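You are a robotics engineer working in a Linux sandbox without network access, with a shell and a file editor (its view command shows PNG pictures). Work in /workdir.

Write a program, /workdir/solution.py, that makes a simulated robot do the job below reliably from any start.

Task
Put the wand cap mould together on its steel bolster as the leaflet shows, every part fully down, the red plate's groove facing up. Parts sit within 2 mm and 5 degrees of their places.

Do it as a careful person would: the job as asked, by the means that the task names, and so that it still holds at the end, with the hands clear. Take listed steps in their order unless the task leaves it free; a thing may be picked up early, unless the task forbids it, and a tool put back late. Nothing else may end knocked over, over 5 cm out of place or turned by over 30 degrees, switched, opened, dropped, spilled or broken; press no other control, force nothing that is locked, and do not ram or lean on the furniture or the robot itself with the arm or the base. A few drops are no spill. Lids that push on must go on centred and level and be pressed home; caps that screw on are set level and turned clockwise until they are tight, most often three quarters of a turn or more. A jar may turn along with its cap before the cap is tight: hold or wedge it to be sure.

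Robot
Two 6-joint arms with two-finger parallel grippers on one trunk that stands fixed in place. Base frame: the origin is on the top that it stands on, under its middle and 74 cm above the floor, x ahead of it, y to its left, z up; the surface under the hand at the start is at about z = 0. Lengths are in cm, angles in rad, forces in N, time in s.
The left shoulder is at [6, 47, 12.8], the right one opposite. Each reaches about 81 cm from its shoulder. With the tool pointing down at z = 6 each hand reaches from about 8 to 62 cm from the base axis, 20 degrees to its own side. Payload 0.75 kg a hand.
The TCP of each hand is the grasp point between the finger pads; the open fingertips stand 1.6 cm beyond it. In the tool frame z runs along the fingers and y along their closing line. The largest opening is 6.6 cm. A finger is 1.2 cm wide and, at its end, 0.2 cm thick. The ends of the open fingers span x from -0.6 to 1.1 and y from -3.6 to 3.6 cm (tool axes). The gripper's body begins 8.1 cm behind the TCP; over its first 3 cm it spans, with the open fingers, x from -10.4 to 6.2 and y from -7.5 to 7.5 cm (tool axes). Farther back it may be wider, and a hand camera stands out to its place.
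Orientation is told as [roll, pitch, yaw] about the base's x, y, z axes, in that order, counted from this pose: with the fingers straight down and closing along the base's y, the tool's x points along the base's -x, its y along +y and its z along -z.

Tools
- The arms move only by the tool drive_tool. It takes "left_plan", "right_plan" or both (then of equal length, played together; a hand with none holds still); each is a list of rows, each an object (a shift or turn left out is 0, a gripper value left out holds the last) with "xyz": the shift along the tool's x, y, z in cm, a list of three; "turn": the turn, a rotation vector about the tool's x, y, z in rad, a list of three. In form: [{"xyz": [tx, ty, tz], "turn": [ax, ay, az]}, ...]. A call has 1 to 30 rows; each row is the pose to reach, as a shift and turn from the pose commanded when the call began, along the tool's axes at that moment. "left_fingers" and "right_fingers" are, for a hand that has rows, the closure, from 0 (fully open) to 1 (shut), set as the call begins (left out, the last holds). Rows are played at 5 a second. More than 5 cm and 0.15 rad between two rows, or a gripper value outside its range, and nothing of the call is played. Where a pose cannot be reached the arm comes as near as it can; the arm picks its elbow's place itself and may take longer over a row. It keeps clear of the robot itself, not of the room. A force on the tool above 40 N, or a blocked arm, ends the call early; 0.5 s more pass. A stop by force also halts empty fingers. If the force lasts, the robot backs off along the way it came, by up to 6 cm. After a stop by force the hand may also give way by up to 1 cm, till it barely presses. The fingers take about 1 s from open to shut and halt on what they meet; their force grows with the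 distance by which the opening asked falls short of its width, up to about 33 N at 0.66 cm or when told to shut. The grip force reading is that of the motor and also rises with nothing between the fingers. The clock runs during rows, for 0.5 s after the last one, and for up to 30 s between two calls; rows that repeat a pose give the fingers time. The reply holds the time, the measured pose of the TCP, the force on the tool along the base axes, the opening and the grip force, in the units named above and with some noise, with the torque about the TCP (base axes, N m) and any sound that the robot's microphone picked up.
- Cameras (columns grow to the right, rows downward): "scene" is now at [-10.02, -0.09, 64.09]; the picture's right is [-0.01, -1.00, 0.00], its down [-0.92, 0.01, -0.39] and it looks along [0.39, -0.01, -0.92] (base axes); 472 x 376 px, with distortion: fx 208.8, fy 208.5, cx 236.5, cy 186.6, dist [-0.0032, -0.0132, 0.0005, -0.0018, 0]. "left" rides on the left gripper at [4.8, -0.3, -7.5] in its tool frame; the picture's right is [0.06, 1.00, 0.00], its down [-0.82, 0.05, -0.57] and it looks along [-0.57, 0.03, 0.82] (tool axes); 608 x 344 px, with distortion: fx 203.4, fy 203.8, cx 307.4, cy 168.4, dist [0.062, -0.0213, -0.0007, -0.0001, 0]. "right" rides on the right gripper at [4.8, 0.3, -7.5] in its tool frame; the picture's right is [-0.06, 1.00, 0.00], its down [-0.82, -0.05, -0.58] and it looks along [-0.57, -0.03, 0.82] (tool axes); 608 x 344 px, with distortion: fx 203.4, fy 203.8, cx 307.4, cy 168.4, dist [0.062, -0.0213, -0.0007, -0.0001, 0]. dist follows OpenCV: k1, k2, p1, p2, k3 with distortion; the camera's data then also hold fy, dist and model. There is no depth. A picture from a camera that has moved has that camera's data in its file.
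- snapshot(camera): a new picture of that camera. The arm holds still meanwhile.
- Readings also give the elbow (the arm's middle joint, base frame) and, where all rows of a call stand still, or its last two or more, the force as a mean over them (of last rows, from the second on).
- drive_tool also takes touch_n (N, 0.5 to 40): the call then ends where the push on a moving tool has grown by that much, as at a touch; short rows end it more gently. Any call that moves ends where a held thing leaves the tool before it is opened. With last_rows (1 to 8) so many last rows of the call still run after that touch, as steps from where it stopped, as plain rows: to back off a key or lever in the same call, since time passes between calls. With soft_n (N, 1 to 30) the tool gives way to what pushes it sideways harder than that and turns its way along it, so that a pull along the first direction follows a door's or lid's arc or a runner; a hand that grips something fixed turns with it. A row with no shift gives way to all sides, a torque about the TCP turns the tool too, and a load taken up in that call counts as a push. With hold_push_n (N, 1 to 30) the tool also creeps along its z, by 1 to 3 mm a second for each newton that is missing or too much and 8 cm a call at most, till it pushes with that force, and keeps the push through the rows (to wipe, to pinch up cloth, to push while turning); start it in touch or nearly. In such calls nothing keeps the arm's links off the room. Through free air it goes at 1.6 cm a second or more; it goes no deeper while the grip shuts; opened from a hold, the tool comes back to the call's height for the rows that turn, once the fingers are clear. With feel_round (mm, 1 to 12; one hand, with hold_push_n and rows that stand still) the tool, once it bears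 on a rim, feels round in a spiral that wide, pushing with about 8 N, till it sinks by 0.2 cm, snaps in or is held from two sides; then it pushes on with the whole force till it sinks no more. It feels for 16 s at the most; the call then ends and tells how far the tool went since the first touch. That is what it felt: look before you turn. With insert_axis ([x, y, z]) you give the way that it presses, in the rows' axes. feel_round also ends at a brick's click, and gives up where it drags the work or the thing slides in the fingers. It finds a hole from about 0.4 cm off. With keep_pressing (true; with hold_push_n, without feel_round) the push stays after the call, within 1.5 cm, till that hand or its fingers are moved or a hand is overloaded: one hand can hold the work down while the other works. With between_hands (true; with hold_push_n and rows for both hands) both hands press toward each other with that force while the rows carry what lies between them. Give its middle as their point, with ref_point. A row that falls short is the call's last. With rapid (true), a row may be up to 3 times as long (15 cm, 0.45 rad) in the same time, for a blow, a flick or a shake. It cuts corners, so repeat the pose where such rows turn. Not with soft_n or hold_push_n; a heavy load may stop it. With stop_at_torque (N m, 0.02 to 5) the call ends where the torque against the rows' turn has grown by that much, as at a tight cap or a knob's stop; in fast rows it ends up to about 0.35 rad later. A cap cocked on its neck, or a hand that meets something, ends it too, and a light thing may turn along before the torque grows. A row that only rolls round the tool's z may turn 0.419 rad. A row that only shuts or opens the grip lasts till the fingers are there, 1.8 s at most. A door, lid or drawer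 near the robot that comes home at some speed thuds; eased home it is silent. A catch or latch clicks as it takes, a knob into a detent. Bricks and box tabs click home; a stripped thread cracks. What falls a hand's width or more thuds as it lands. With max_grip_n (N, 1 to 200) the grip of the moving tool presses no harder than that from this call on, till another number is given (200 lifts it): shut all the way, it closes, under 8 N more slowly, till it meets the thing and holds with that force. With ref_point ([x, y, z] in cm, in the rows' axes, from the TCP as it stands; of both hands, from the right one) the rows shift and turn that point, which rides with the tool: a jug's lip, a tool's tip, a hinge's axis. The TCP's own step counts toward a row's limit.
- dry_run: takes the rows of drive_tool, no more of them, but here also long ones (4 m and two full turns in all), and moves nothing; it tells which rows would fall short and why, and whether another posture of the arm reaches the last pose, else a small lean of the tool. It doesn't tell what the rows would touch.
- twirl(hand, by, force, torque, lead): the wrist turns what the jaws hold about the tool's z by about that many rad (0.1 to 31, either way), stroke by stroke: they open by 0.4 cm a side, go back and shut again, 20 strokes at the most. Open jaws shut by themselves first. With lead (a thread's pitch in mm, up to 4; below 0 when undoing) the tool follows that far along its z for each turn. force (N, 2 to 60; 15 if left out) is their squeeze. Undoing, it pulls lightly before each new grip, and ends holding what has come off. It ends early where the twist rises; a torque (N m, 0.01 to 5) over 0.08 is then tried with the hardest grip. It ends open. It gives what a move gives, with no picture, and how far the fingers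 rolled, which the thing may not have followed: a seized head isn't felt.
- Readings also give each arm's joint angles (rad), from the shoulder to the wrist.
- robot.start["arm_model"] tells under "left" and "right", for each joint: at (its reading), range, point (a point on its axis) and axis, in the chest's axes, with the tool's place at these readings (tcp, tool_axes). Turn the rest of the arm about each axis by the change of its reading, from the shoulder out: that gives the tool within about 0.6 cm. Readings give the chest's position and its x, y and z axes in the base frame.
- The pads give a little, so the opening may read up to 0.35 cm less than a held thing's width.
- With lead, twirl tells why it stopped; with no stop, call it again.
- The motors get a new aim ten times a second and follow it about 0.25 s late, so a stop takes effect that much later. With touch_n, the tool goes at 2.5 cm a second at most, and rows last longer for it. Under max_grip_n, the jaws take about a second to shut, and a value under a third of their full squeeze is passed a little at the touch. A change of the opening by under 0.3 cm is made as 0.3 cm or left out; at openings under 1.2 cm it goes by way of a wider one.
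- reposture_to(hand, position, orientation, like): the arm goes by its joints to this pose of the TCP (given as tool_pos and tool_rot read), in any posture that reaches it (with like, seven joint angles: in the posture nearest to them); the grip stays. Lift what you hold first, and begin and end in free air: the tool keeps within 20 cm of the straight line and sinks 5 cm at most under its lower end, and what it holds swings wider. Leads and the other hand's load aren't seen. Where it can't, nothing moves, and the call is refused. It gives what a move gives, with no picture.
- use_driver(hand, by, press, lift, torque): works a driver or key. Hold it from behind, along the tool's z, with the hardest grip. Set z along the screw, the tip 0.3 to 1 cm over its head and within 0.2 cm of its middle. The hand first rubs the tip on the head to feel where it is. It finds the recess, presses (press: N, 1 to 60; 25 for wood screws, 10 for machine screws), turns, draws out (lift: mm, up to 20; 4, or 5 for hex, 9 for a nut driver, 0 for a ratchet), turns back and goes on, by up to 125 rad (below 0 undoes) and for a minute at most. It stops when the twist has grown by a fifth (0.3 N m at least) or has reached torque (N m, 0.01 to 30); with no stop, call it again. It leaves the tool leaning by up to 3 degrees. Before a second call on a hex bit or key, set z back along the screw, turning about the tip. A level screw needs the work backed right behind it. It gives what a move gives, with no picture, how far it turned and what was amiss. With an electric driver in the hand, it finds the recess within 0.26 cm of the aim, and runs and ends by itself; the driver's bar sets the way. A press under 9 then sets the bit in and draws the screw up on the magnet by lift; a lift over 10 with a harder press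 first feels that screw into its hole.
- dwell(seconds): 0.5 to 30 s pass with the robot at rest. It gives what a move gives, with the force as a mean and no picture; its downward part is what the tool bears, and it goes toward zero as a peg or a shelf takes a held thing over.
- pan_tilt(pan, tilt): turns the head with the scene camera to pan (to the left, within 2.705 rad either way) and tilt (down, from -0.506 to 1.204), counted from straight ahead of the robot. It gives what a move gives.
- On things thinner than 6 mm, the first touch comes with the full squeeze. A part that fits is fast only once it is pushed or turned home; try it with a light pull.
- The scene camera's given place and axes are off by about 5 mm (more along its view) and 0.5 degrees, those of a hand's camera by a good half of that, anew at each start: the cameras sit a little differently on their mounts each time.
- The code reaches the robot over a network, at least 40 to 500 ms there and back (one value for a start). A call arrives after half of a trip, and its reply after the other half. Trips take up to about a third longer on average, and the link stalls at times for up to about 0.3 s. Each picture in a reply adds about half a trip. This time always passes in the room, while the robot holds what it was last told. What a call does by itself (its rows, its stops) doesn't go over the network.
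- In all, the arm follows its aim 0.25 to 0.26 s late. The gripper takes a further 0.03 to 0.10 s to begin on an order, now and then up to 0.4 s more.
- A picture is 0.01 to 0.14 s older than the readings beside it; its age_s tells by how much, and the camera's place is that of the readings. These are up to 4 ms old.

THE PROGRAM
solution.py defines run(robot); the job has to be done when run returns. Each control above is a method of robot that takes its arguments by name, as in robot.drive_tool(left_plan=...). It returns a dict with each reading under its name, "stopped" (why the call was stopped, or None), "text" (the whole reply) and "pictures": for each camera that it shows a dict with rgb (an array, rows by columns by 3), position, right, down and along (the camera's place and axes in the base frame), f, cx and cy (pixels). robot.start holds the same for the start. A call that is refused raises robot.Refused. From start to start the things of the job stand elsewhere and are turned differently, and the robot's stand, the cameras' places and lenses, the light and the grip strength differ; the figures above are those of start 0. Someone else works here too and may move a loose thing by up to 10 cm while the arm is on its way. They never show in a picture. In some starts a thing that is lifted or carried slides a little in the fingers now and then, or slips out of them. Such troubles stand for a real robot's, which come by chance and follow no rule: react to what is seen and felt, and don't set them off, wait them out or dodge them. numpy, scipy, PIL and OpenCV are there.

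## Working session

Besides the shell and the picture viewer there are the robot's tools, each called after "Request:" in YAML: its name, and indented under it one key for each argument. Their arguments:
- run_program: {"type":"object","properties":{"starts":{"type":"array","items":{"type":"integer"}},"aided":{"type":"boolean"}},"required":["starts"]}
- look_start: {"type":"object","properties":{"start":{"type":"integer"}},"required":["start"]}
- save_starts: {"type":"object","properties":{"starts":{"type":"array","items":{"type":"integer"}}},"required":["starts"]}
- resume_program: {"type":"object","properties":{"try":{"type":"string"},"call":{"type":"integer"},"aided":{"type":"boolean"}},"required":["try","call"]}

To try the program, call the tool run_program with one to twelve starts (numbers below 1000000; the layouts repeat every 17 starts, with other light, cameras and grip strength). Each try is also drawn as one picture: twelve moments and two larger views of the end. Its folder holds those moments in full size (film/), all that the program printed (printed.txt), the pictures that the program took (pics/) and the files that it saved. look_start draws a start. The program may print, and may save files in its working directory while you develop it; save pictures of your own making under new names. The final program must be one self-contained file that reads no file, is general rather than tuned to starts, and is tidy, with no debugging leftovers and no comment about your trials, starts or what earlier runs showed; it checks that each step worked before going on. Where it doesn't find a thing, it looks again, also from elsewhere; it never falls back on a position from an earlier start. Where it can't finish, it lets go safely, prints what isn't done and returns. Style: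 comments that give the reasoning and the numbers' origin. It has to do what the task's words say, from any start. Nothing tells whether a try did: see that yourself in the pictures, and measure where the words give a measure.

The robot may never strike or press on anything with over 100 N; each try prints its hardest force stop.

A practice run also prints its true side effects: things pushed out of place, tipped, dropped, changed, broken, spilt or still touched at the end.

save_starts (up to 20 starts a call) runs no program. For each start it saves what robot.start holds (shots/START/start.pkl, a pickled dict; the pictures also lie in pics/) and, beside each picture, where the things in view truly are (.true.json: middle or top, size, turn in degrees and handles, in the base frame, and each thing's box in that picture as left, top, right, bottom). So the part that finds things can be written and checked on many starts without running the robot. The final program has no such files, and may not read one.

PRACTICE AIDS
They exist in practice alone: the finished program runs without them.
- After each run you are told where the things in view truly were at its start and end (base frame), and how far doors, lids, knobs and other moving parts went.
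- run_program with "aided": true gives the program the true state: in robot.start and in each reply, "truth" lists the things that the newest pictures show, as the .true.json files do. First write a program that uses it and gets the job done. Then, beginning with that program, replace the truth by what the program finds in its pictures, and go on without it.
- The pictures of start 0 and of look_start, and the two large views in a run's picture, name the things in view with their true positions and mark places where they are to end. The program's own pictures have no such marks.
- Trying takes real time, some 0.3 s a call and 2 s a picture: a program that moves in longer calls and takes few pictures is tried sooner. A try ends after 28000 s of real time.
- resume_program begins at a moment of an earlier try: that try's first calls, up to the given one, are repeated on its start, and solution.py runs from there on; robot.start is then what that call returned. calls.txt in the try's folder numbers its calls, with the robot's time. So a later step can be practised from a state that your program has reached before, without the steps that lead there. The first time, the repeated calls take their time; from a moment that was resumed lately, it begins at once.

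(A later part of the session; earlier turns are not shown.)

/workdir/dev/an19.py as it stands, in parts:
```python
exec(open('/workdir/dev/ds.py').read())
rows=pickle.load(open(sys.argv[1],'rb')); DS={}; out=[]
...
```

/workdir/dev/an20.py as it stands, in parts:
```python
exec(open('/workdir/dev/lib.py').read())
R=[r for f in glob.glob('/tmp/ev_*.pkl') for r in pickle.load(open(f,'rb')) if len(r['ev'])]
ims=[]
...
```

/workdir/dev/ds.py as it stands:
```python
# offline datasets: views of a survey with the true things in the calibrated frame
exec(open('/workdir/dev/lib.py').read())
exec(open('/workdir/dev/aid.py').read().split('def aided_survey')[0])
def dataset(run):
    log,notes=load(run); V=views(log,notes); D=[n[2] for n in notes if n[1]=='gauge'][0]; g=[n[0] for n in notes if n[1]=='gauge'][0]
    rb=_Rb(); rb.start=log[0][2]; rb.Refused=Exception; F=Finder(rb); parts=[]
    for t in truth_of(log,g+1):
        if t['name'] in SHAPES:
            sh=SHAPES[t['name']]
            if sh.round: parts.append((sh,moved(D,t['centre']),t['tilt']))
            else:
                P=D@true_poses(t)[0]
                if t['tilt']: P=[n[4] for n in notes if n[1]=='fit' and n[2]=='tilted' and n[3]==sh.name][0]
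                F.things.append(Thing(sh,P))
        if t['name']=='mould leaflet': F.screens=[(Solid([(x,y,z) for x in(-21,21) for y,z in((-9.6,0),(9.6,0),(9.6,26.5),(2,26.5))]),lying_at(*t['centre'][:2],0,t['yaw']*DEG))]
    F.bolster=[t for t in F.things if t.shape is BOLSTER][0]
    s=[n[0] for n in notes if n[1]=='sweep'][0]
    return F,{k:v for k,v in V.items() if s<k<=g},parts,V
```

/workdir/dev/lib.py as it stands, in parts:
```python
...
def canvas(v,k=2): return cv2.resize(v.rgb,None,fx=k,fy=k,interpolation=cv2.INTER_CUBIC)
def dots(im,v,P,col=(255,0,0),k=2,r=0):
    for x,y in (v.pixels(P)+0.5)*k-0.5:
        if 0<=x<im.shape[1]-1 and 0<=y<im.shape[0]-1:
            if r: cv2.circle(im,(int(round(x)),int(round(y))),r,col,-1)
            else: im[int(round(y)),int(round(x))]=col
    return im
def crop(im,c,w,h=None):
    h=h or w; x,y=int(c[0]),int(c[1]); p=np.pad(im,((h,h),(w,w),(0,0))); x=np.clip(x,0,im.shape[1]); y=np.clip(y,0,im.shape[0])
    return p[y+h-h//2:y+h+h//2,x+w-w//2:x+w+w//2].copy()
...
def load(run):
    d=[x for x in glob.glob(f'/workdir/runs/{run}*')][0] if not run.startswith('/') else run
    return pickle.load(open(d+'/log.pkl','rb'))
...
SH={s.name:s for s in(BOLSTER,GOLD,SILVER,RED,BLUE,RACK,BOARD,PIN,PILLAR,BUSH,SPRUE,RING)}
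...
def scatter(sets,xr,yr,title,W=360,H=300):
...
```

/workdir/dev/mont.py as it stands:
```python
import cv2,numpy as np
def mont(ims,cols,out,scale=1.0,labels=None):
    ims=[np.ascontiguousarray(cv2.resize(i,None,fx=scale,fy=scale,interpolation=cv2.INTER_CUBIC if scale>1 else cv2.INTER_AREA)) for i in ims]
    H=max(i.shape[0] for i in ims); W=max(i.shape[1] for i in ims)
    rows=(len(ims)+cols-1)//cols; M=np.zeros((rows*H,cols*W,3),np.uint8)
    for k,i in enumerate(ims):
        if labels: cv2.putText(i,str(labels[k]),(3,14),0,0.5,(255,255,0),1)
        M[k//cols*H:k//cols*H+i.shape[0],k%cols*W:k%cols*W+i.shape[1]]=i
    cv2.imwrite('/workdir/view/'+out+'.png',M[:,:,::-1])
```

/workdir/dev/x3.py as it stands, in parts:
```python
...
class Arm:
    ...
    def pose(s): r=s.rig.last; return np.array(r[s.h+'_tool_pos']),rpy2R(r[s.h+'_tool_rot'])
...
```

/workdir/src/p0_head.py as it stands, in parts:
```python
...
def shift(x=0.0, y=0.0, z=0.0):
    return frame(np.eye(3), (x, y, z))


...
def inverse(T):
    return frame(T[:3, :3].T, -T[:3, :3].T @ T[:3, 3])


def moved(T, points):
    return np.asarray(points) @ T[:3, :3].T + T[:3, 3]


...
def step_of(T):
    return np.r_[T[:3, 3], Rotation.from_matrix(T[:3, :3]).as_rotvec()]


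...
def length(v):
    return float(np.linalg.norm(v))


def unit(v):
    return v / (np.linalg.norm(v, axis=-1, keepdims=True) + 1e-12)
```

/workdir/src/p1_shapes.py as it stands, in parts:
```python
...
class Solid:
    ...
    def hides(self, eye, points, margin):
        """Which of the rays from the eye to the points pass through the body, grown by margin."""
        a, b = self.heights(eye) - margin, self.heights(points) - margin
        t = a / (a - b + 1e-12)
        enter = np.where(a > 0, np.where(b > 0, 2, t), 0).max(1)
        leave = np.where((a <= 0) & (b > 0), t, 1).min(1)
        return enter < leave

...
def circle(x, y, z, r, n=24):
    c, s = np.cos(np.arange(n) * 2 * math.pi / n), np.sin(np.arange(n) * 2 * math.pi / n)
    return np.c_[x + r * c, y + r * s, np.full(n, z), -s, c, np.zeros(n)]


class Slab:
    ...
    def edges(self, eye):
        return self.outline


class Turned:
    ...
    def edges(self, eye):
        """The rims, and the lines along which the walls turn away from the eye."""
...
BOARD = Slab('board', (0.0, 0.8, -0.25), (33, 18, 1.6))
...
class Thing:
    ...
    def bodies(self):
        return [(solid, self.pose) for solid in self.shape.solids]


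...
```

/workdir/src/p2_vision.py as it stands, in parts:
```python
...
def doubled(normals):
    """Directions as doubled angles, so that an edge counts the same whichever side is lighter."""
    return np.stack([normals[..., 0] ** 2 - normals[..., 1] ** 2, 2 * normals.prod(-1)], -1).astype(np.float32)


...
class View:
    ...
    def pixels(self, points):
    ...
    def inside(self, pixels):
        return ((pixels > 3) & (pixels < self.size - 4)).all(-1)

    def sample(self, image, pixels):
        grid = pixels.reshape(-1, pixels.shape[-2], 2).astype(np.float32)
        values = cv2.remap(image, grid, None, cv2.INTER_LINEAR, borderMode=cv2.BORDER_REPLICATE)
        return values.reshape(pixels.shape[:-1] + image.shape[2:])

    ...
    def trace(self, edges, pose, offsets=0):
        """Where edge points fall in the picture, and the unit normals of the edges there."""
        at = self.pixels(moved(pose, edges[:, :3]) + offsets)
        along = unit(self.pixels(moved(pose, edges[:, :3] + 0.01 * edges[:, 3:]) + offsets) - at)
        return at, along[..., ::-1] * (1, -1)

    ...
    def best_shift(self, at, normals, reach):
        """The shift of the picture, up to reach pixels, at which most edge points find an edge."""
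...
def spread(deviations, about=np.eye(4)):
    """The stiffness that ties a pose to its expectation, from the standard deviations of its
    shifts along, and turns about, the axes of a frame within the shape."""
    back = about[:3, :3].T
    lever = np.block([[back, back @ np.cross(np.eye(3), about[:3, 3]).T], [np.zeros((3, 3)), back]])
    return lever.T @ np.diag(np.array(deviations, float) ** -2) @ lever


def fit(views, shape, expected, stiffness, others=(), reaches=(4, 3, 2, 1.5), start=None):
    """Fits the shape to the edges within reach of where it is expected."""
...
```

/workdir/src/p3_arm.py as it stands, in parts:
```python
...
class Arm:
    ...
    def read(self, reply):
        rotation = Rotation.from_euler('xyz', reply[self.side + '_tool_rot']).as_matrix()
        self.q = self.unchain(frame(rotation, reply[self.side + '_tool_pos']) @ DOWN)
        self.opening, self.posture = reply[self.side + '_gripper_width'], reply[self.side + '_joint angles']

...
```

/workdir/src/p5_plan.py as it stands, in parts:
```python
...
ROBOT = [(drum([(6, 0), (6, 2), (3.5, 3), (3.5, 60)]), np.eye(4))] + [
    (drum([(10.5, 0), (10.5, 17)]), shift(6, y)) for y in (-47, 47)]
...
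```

View /workdir/view/a.png

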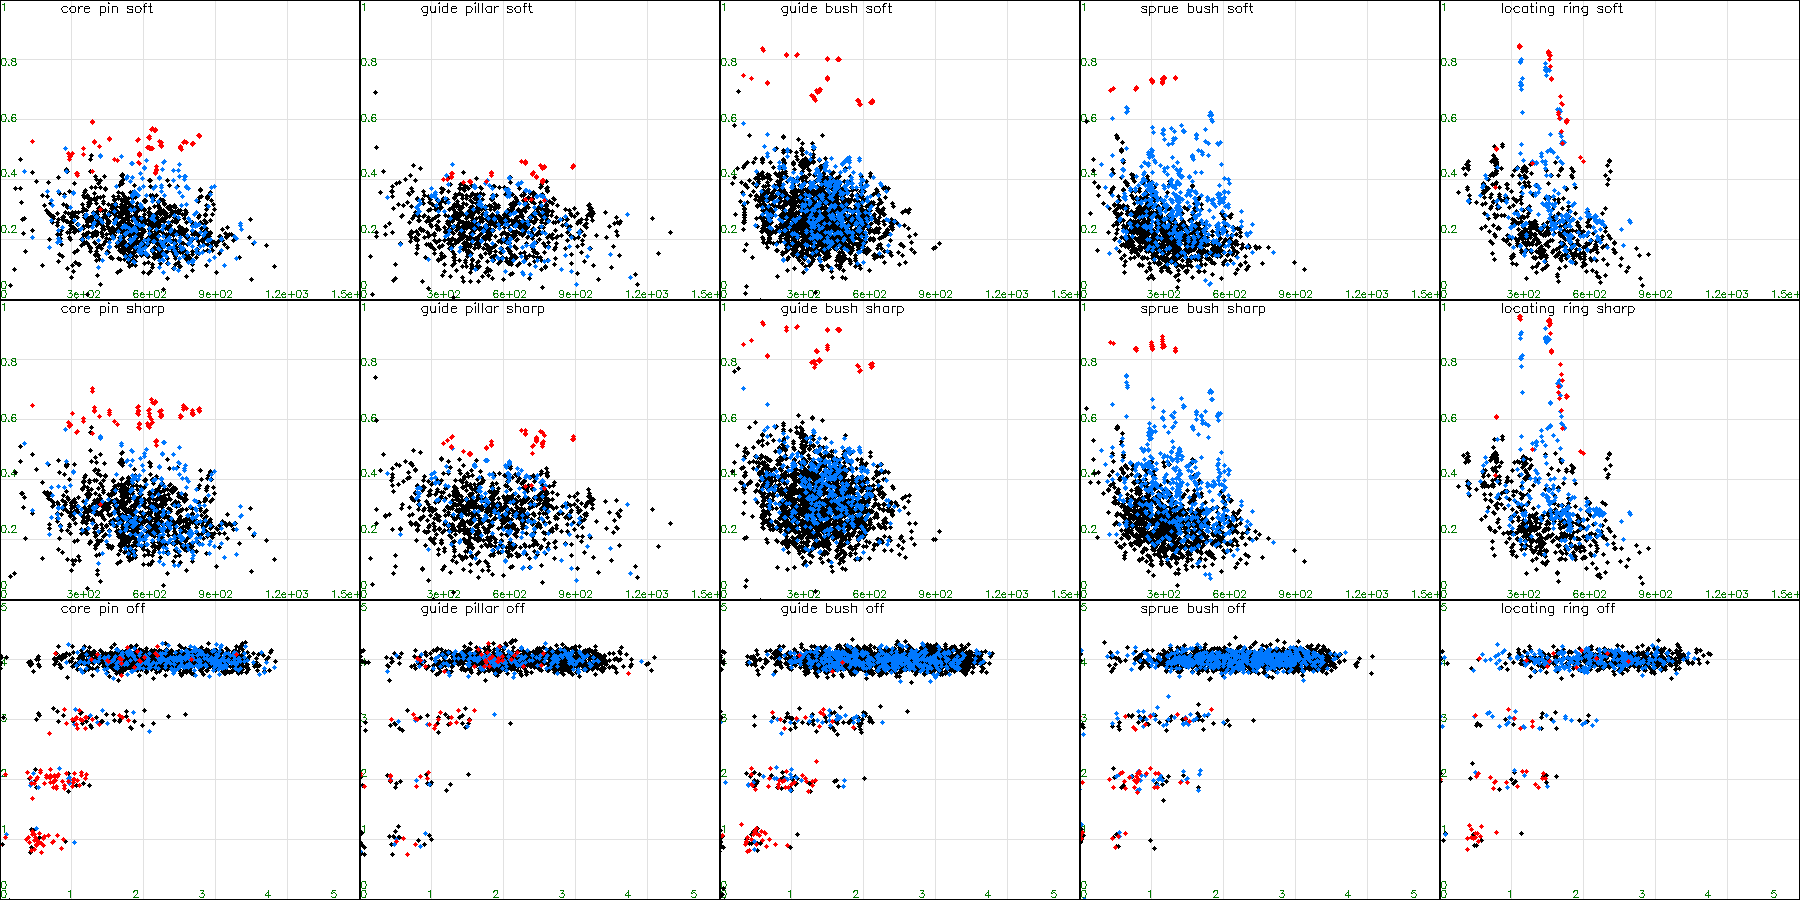

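```bash
cd /workdir && cat > dev/an21.py <<'E'
exec(open('/workdir/dev/ds.py').read())
R=[r for f in glob.glob('/tmp/ev_*.pkl') for r in pickle.load(open(f,'rb')) if len(r['ev']) and r['true'] and r['name']==sys.argv[1]]
np.random.seed(1); np.random.shuffle(R); R=sorted(R[:14],key=lambda r:r['run']); ims=[]; lab=[]; DS={}
for r in R:
    if r['run'] not in DS: DS={r['run']:dataset(r['run'])}
    v=DS[r['run']][1][r['k']]; sh=SH[r['name']]; k=5; im=canvas(v,k); raw=im.copy(); e=v.edges(sh,r['pose'],[]); P=moved(r['pose'],e[:,:3]); a=r['a']
    dots(im,v,P[a>0.5],(255,0,0),k,1); dots(im,v,P[a<=0.5],(0,0,255),k,1); c=v.pixels(r['c'])*k
    ims+=[crop(raw,c,260),crop(im,c,260)]; lab+=[r['run'][-2:]+' %.0f'%r['dist'],'%.2f'%a.mean()]
mont(ims,7+1,'a',0.9,lab)
E
OMP_NUM_THREADS=1 python dev/an21.py 'guide pillar'
```

```text
(no output)
```

View /workdir/view/a.png

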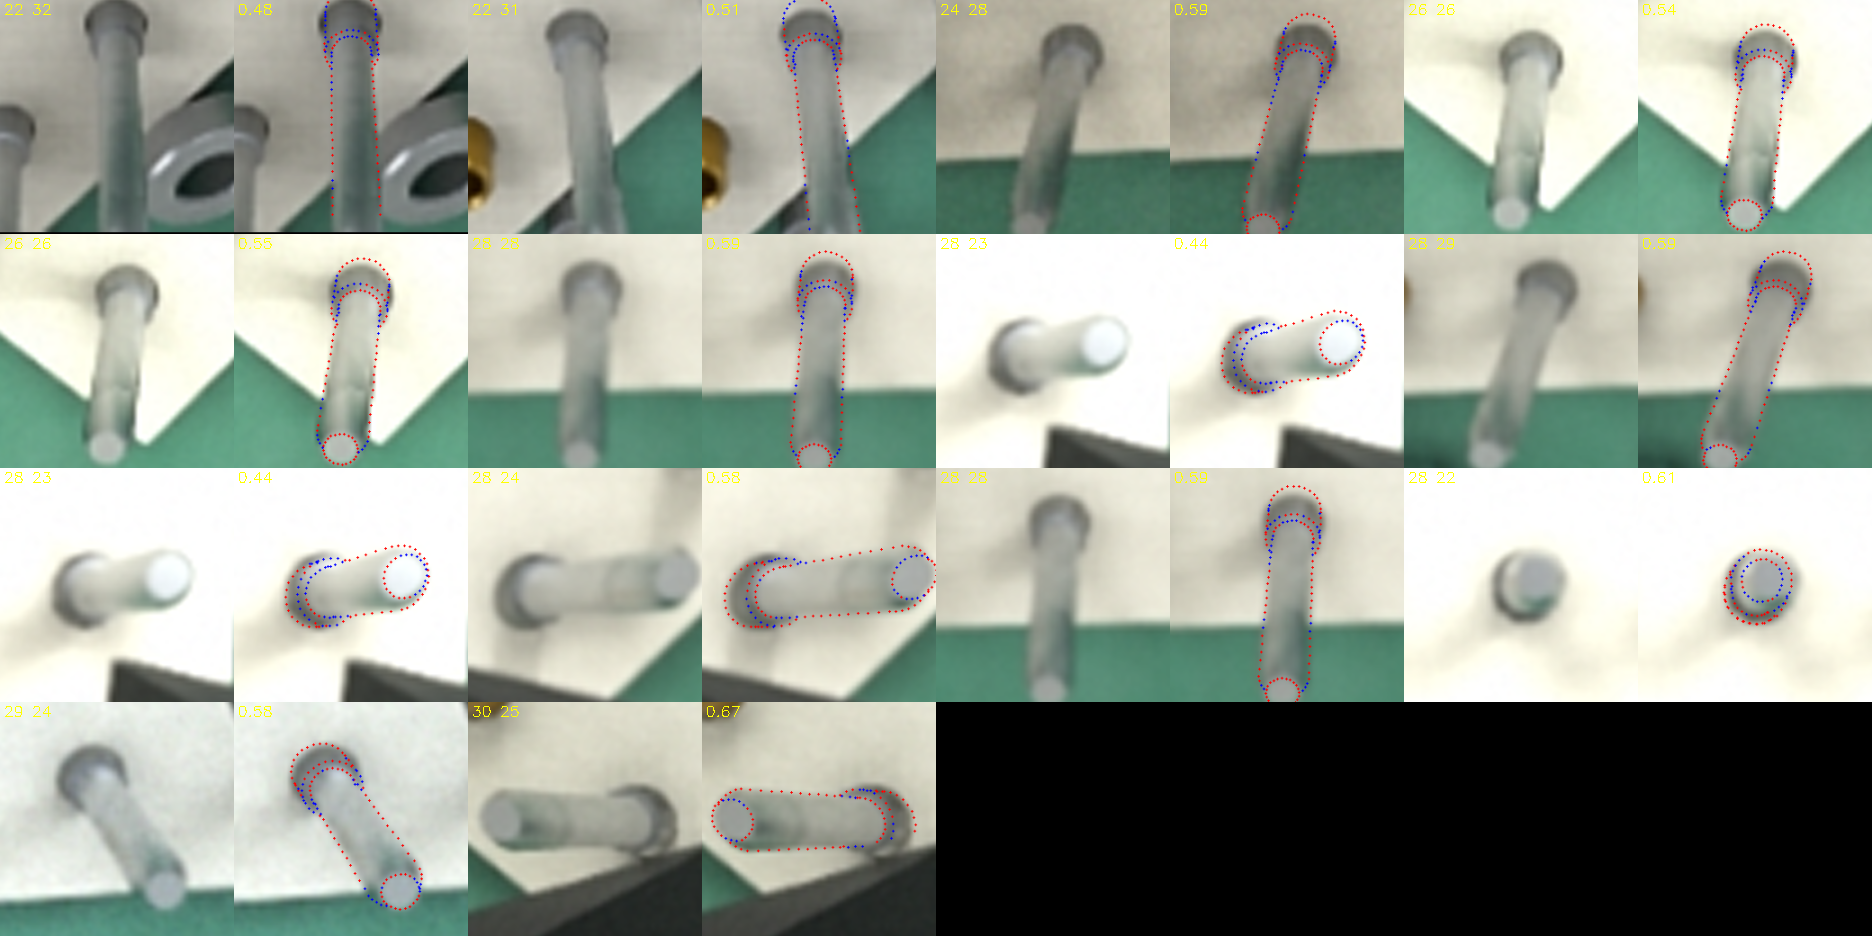

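```bash
cd /workdir && cat > dev/an19.py <<'E'
exec(open('/workdir/dev/ds.py').read())
rows=pickle.load(open(sys.argv[1],'rb')); DS={}; out=[]
for res in rows:
    for r in res:
        if r['a'].mean()<0.35 or not len(r['tones']): continue
        if r['run'] not in DS: DS={r['run']:dataset(r['run'])}
        F,V,parts,_=DS[r['run']]; sh=SH[r['name']]; ev=[]; back=inverse(r['pose'])
        for k,v in V.items():
            d=length(r['c']-v.pose[:3,3])
            if d<38 and v.inside(v.pixels(r['c'])):
                e=v.edges(sh,r['pose'],F.screens+ROBOT)
                if len(e)>25:
                    eye=moved(back,v.pose[:3,3]); inner=np.any([s.hides(eye,2*e[:,:3]-eye,-0.07) for s in sh.solids],axis=0)
                    at,n=v.trace(e,r['pose']); sc,off=v.best_shift(at,n,4)
                    a=(v.sample(v.directions,(at+off)[None])[0]*doubled(n)).sum(1)
                    ev.append((k,d,(~inner).sum(),a[~inner].sum(),inner.sum(),a[inner].sum(),*off,*unit(r['c']-v.pose[:3,3])))
        r['ev']=np.array(ev); out.append(r)
pickle.dump(out,open(sys.argv[1].replace('rows','ev'),'wb'))
E
export OMP_NUM_THREADS=1; time (for f in /tmp/rows_*.pkl; do python dev/an19.py $f & done; wait)
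cat > dev/an20.py <<'E'
exec(open('/workdir/dev/lib.py').read())
R=[r for f in glob.glob('/tmp/ev_*.pkl') for r in pickle.load(open(f,'rb')) if len(r['ev'])]
ims=[]
N=['core pin','guide pillar','guide bush','sprue bush','locating ring']
def sets(name,fx,fy,cond=lambda r:True):
    out=[]
    for cls,col in((0,(0,0,0)),(1,(0,120,255)),(2,(255,0,0))):
        S=[r for r in R if r['name']==name and (2 if r['true'] else 1 if r['near'][0]<3 else 0)==cls and cond(r)]
        out.append(([fx(r) for r in S],[fy(r) for r in S],col))
    return out
def tone_ok(r):
    t=np.median(r['tones'],0)
    return t[2]<-0.2 and t[1]<0.8 if r['name']=='guide bush' else -0.06<t[2]<0.28 and -0.15<t[1]<0.56
S=lambda r,i:r['ev'][:,i].sum()
for n in N: ims.append(scatter(sets(n,lambda r:S(r,3)/(S(r,2)+20),lambda r:S(r,5)/(S(r,4)+20)),(0,1),(0,1),n+' outline/inner'))
for n in N: ims.append(scatter(sets(n,lambda r:S(r,3)/(S(r,2)+20),lambda r:S(r,5)/(S(r,4)+20),tone_ok),(0,1),(0,1),n+' outline/inner tone ok'))
for n in N: ims.append(scatter(sets(n,lambda r:len(r['ev'])+np.random.rand()*.5,lambda r:(S(r,3)+.3*S(r,5))/(S(r,2)+.3*S(r,4)+20),tone_ok),(0,10),(0,1),n+' views/merit'))
mont(ims,5,'a')
E
python dev/an20.py
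```

```text
real	1m3.706s
user	1m45.043s
sys	0m1.017s
```

View /workdir/view/a.png

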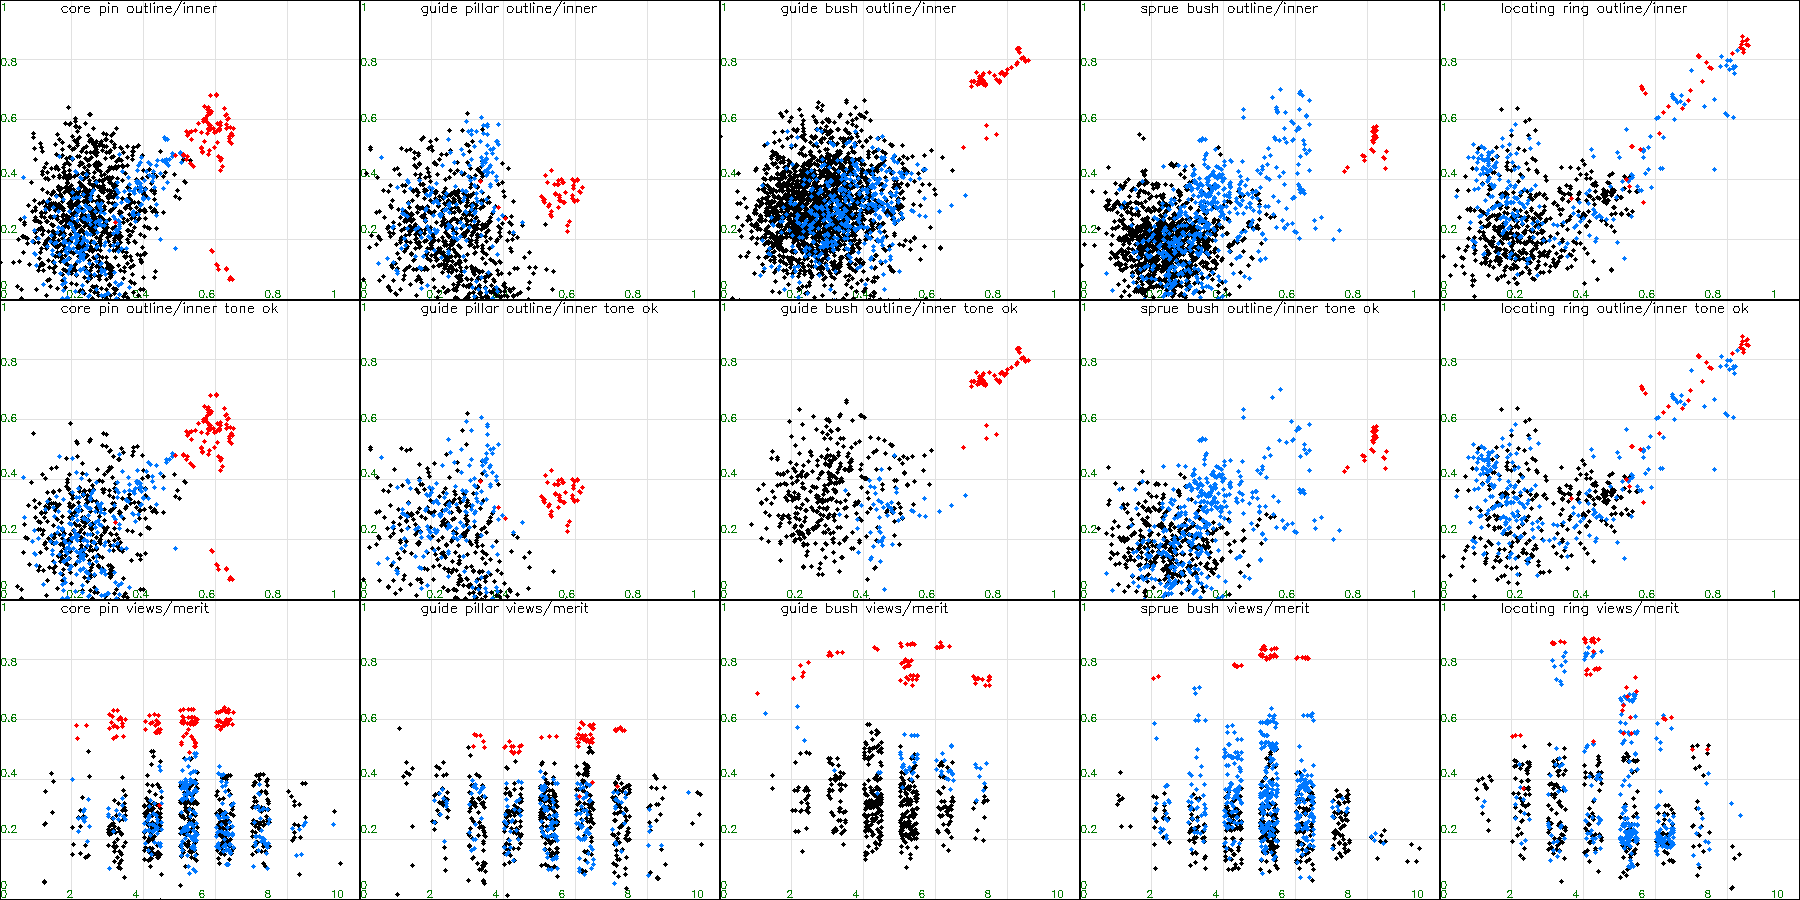

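```bash
cd /workdir && cat > dev/an21.py <<'E'
exec(open('/workdir/dev/ds.py').read())
R=[r for f in glob.glob('/tmp/ev_*.pkl') for r in pickle.load(open(f,'rb')) if len(r['ev']) and not r['true'] and r['near'][0]>1.5]
def tone_ok(r):
    t=np.median(r['tones'],0)
    return t[2]<-0.2 and t[1]<0.8 if r['name']=='guide bush' else -0.06<t[2]<0.28 and -0.15<t[1]<0.56
S=lambda r,i:r['ev'][:,i].sum()
M=lambda r:(S(r,3)+.3*S(r,5))/(S(r,2)+.3*S(r,4)+20)
R=sorted([r for r in R if tone_ok(r)],key=lambda r:-M(r)); K=[]
for r in R:
    if sum(q['name']==r['name'] for q in K)<(12 if 'pi' in r['name'] else 5) and all(q['run']!=r['run'] or q['name']!=r['name'] or length(q['c']-r['c'])>2 for q in K): K.append(r)
R=sorted(K,key=lambda r:r['run']); ims=[]; lab=[]; DS={}
for r in R:
    if r['run'] not in DS: DS={r['run']:dataset(r['run'])}
    v=DS[r['run']][1][r['k']]; sh=SH[r['name']]; k=3; im=canvas(v,k); e=v.edges(sh,r['pose'],[]); P=moved(r['pose'],e[:,:3]); a=r['a']
    dots(im,v,P[a>0.5],(255,0,0),k,0); dots(im,v,P[a<=0.5],(0,0,255),k,0); c=v.pixels(r['c'])*k
    ims+=[crop(im,c,220)]; lab+=[r['name'].split()[-1][:4]+' %d %.2f n%d'%(r['g'],M(r),len(r['ev']))]
mont(ims,8,'a',1,lab)
E
OMP_NUM_THREADS=1 python dev/an21.py
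```

```text
(no output)
```

View /workdir/view/a.png

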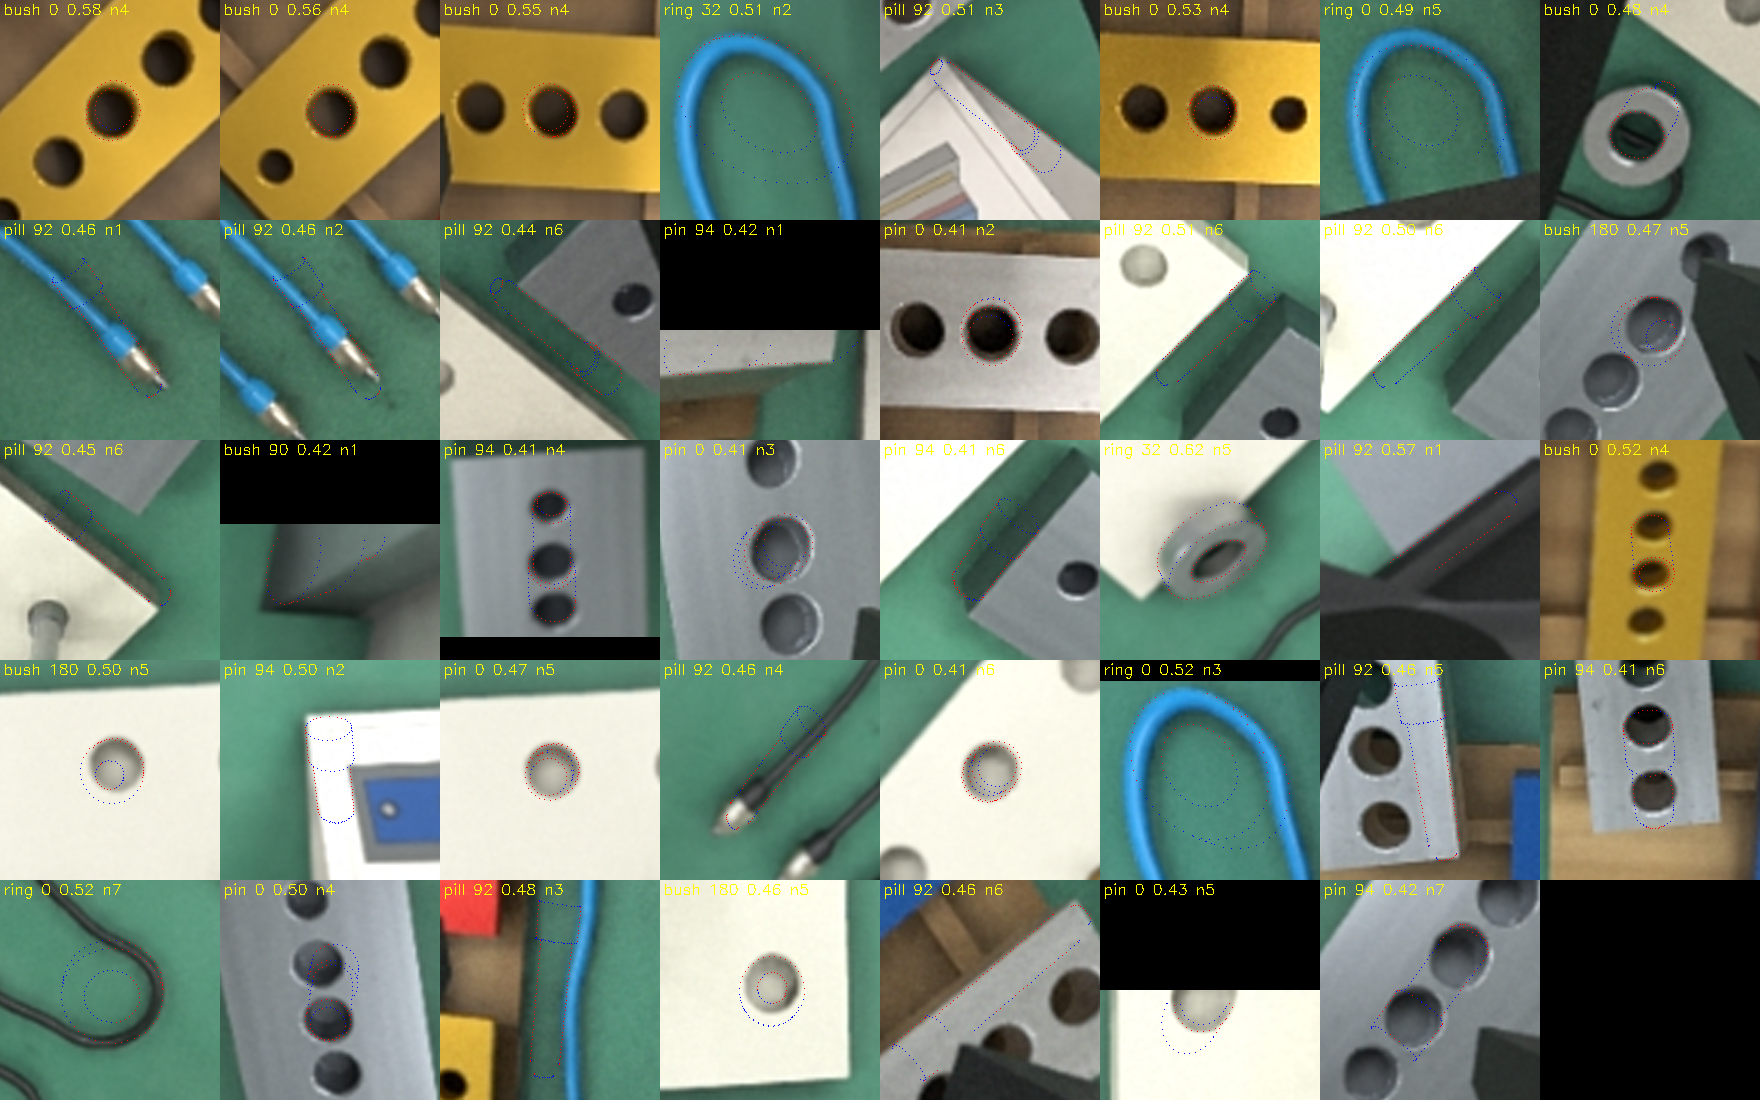

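```bash
cd /workdir && cat > dev/an19.py <<'E'
exec(open('/workdir/dev/ds.py').read())
rows=pickle.load(open(sys.argv[1],'rb')); DS={}; out=[]
def known(v,F):
    m=np.zeros(v.rgb.shape[:2],np.float32)
    for thing in F.things:
        e=v.edges(thing.shape,thing.pose,F.bodies(thing))
        for x,y in v.pixels(moved(thing.pose,e[:,:3])).round().astype(int): cv2.circle(m,(x,y),2,1,-1)
    return m
for res in rows:
    for r in res:
        if r['a'].mean()<0.35 or not len(r['tones']): continue
        if r['run'] not in DS:
            DS={r['run']:dataset(r['run'])}
            for v in DS[r['run']][1].values(): v.known=known(v,DS[r['run']][0])
        F,V,parts,_=DS[r['run']]; sh=SH[r['name']]; ev=[]; back=inverse(r['pose'])
        for k,v in V.items():
            d=length(r['c']-v.pose[:3,3])
            if d<38 and v.inside(v.pixels(r['c'])):
                e=v.edges(sh,r['pose'],F.screens+ROBOT)
                if len(e)>25:
                    eye=moved(back,v.pose[:3,3]); inner=np.any([s.hides(eye,2*e[:,:3]-eye,-0.07) for s in sh.solids],axis=0)
                    at,n=v.trace(e,r['pose']); sc,off=v.best_shift(at,n,4)
                    a=(v.sample(v.directions,(at+off)[None])[0]*doubled(n)).sum(1)
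                    kn=v.sample(v.known,(at+off)[None])[0]
                    ax=v.pixels(moved(r['pose'],[(0,0,0),(0,0,sh.height)])); n=n*np.sign(((at-ax.mean(0))*n).sum(1))[:,None]
                    ang=np.arctan2(n[:,1],n[:,0])-math.atan2(*(ax[1]-ax[0])[::-1])
                    ev.append((k,d,a,inner,kn,ang))
        r['ev']=ev; out.append(r)
pickle.dump(out,open(sys.argv[1].replace('rows','ev'),'wb'))
E
export OMP_NUM_THREADS=1; time (for f in /tmp/rows_*.pkl; do python dev/an19.py $f & done; wait)
cat > dev/an20.py <<'E'
exec(open('/workdir/dev/lib.py').read())
R=[r for f in glob.glob('/tmp/ev_*.pkl') for r in pickle.load(open(f,'rb')) if len(r['ev'])]
ims=[]
N=['core pin','guide pillar','guide bush','sprue bush','locating ring']
def sets(name,fx,fy,cond=lambda r:True):
    out=[]
    for cls,col in((0,(0,0,0)),(1,(0,120,255)),(2,(255,0,0))):
        S=[r for r in R if r['name']==name and (2 if r['true'] else 1 if r['near'][0]<3 else 0)==cls and cond(r)]
        out.append(([fx(r) for r in S],[fy(r) for r in S],col))
    return out
def tone_ok(r):
    t=np.median(r['tones'],0)
    return t[2]<-0.2 and t[1]<0.8 if r['name']=='guide bush' else -0.06<t[2]<0.28 and -0.15<t[1]<0.56
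def merit(r,wi,wk,ns,mode):
    a,inner,kn,ang=(np.concatenate([e[i] for e in r['ev']]) for i in(2,3,4,5))
    w=np.where(inner,wi,1)*(1-wk*kn); s=np.round(ang*ns/2/math.pi).astype(int)%ns
    m=np.bincount(s,w*a,ns)/(np.bincount(s,w,ns)+20/ns)
    return m.mean() if mode==0 else m.min() if mode==1 else np.sort(m)[:ns//2].mean()
for par in[(0.3,1,1,0),(0.3,1,4,0),(0.3,1,4,1),(0.3,1,4,2)]:
  for n in N: ims.append(scatter(sets(n,lambda r:len(r['ev'])+np.random.rand()*.5,lambda r:merit(r,*par),tone_ok),(0,10),(0,1),n+str(par),H=260))
mont(ims,5,'a')
E
python dev/an20.py
```

```text
real	1m10.532s
user	2m1.572s
sys	0m1.462s
```

View /workdir/view/a.png

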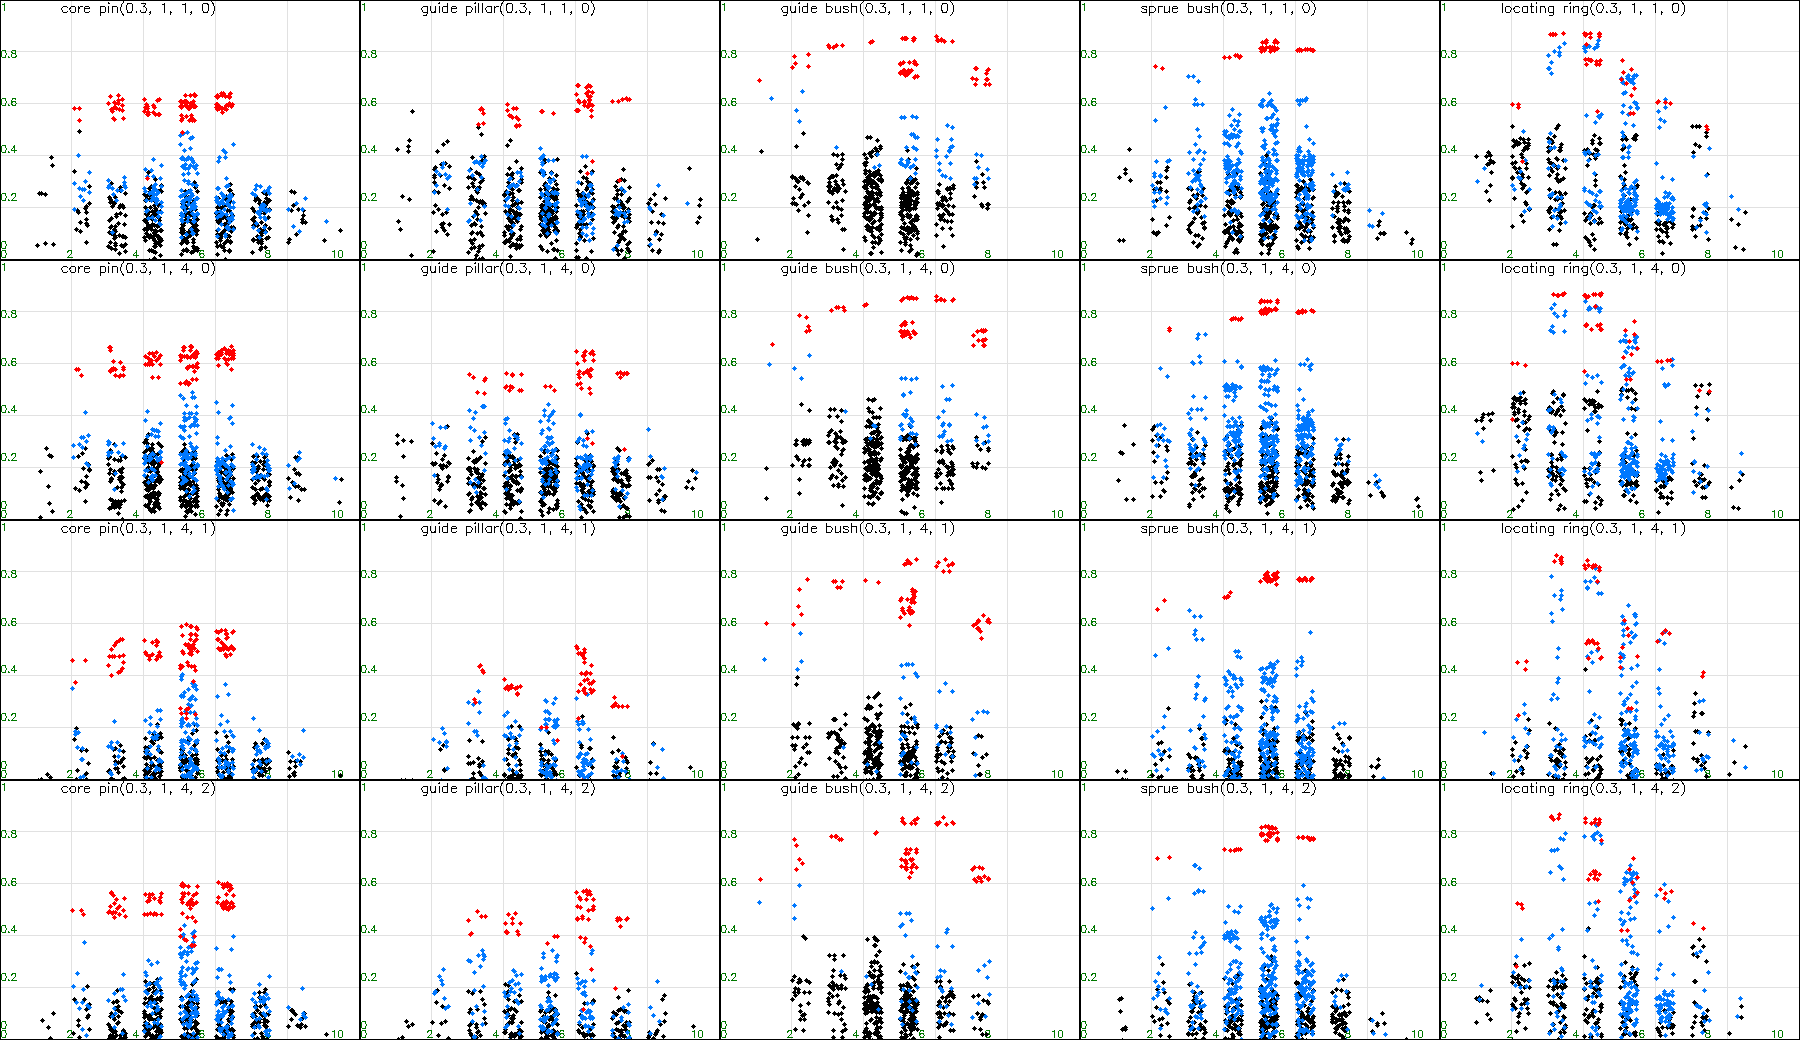

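```bash
cd /workdir && cat > dev/an22.py <<'E'
exec(open('/workdir/dev/ds.py').read())
ims=[]
for run in sys.argv[1:]:
    F,V,parts,_=dataset(run); b=[t for t in F.things if t.shape is BOARD][0]
    vs=sorted(V.values(),key=lambda v:-len(v.edges(BOARD,b.pose,F.bodies(b)))*(length((v.pose-b.pose)[:3,3])<40))[:4]
    for z in(-1.0,-0.6,-0.2):
        f=fit(vs,BOARD,b.pose@shift(z=z),spread([1,1,1,.001,.001,.02]),F.bodies(b),(5,4,3,2,1.5)); print(run,z,step_of(inverse(b.pose)@f.pose),f.support,f.count)
    v=vs[0]; im=canvas(v,2); dots(im,v,moved(f.pose,v.edges(BOARD,f.pose,[])[:,:3]),(255,0,255),2,1); ims.append(im)
mont(ims,2,'a',0.75)
E
OMP_NUM_THREADS=1 python dev/an22.py 016_start26 016_start29 016_start28 016_start22
```

```text
016_start26 -1.0 [ 0.024 -0.19  -0.837 -0.    -0.001  0.002] 0.7915902 641
016_start26 -0.6 [ 0.024 -0.19  -0.836 -0.    -0.001  0.002] 0.78380156 641
016_start26 -0.2 [ 0.024 -0.19  -0.836 -0.    -0.001  0.002] 0.79473674 641
016_start29 -1.0 [-0.058  0.116 -0.849  0.    -0.001 -0.006] 0.87500036 521
016_start29 -0.6 [-0.058  0.115 -0.849  0.    -0.001 -0.005] 0.8787373 521
016_start29 -0.2 [-0.058  0.115 -0.849  0.    -0.001 -0.006] 0.8733205 521
016_start28 -1.0 [ 0.119  0.163 -1.419  0.    -0.     0.001] 0.65814126 444
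016_start28 -0.6 [ 0.186  0.189 -1.122 -0.    -0.001  0.   ] 0.600907 441
016_start28 -0.2 [ 0.189  0.189 -1.113 -0.    -0.001  0.   ] 0.6136364 440
016_start22 -1.0 [ 0.171  0.232 -0.835 -0.    -0.    -0.008] 0.8569454 425
016_start22 -0.6 [-0.051  0.233 -0.928 -0.    -0.    -0.006] 0.8248337 451
016_start22 -0.2 [-0.062  0.233 -0.915 -0.    -0.    -0.006] 0.8354313 441
```

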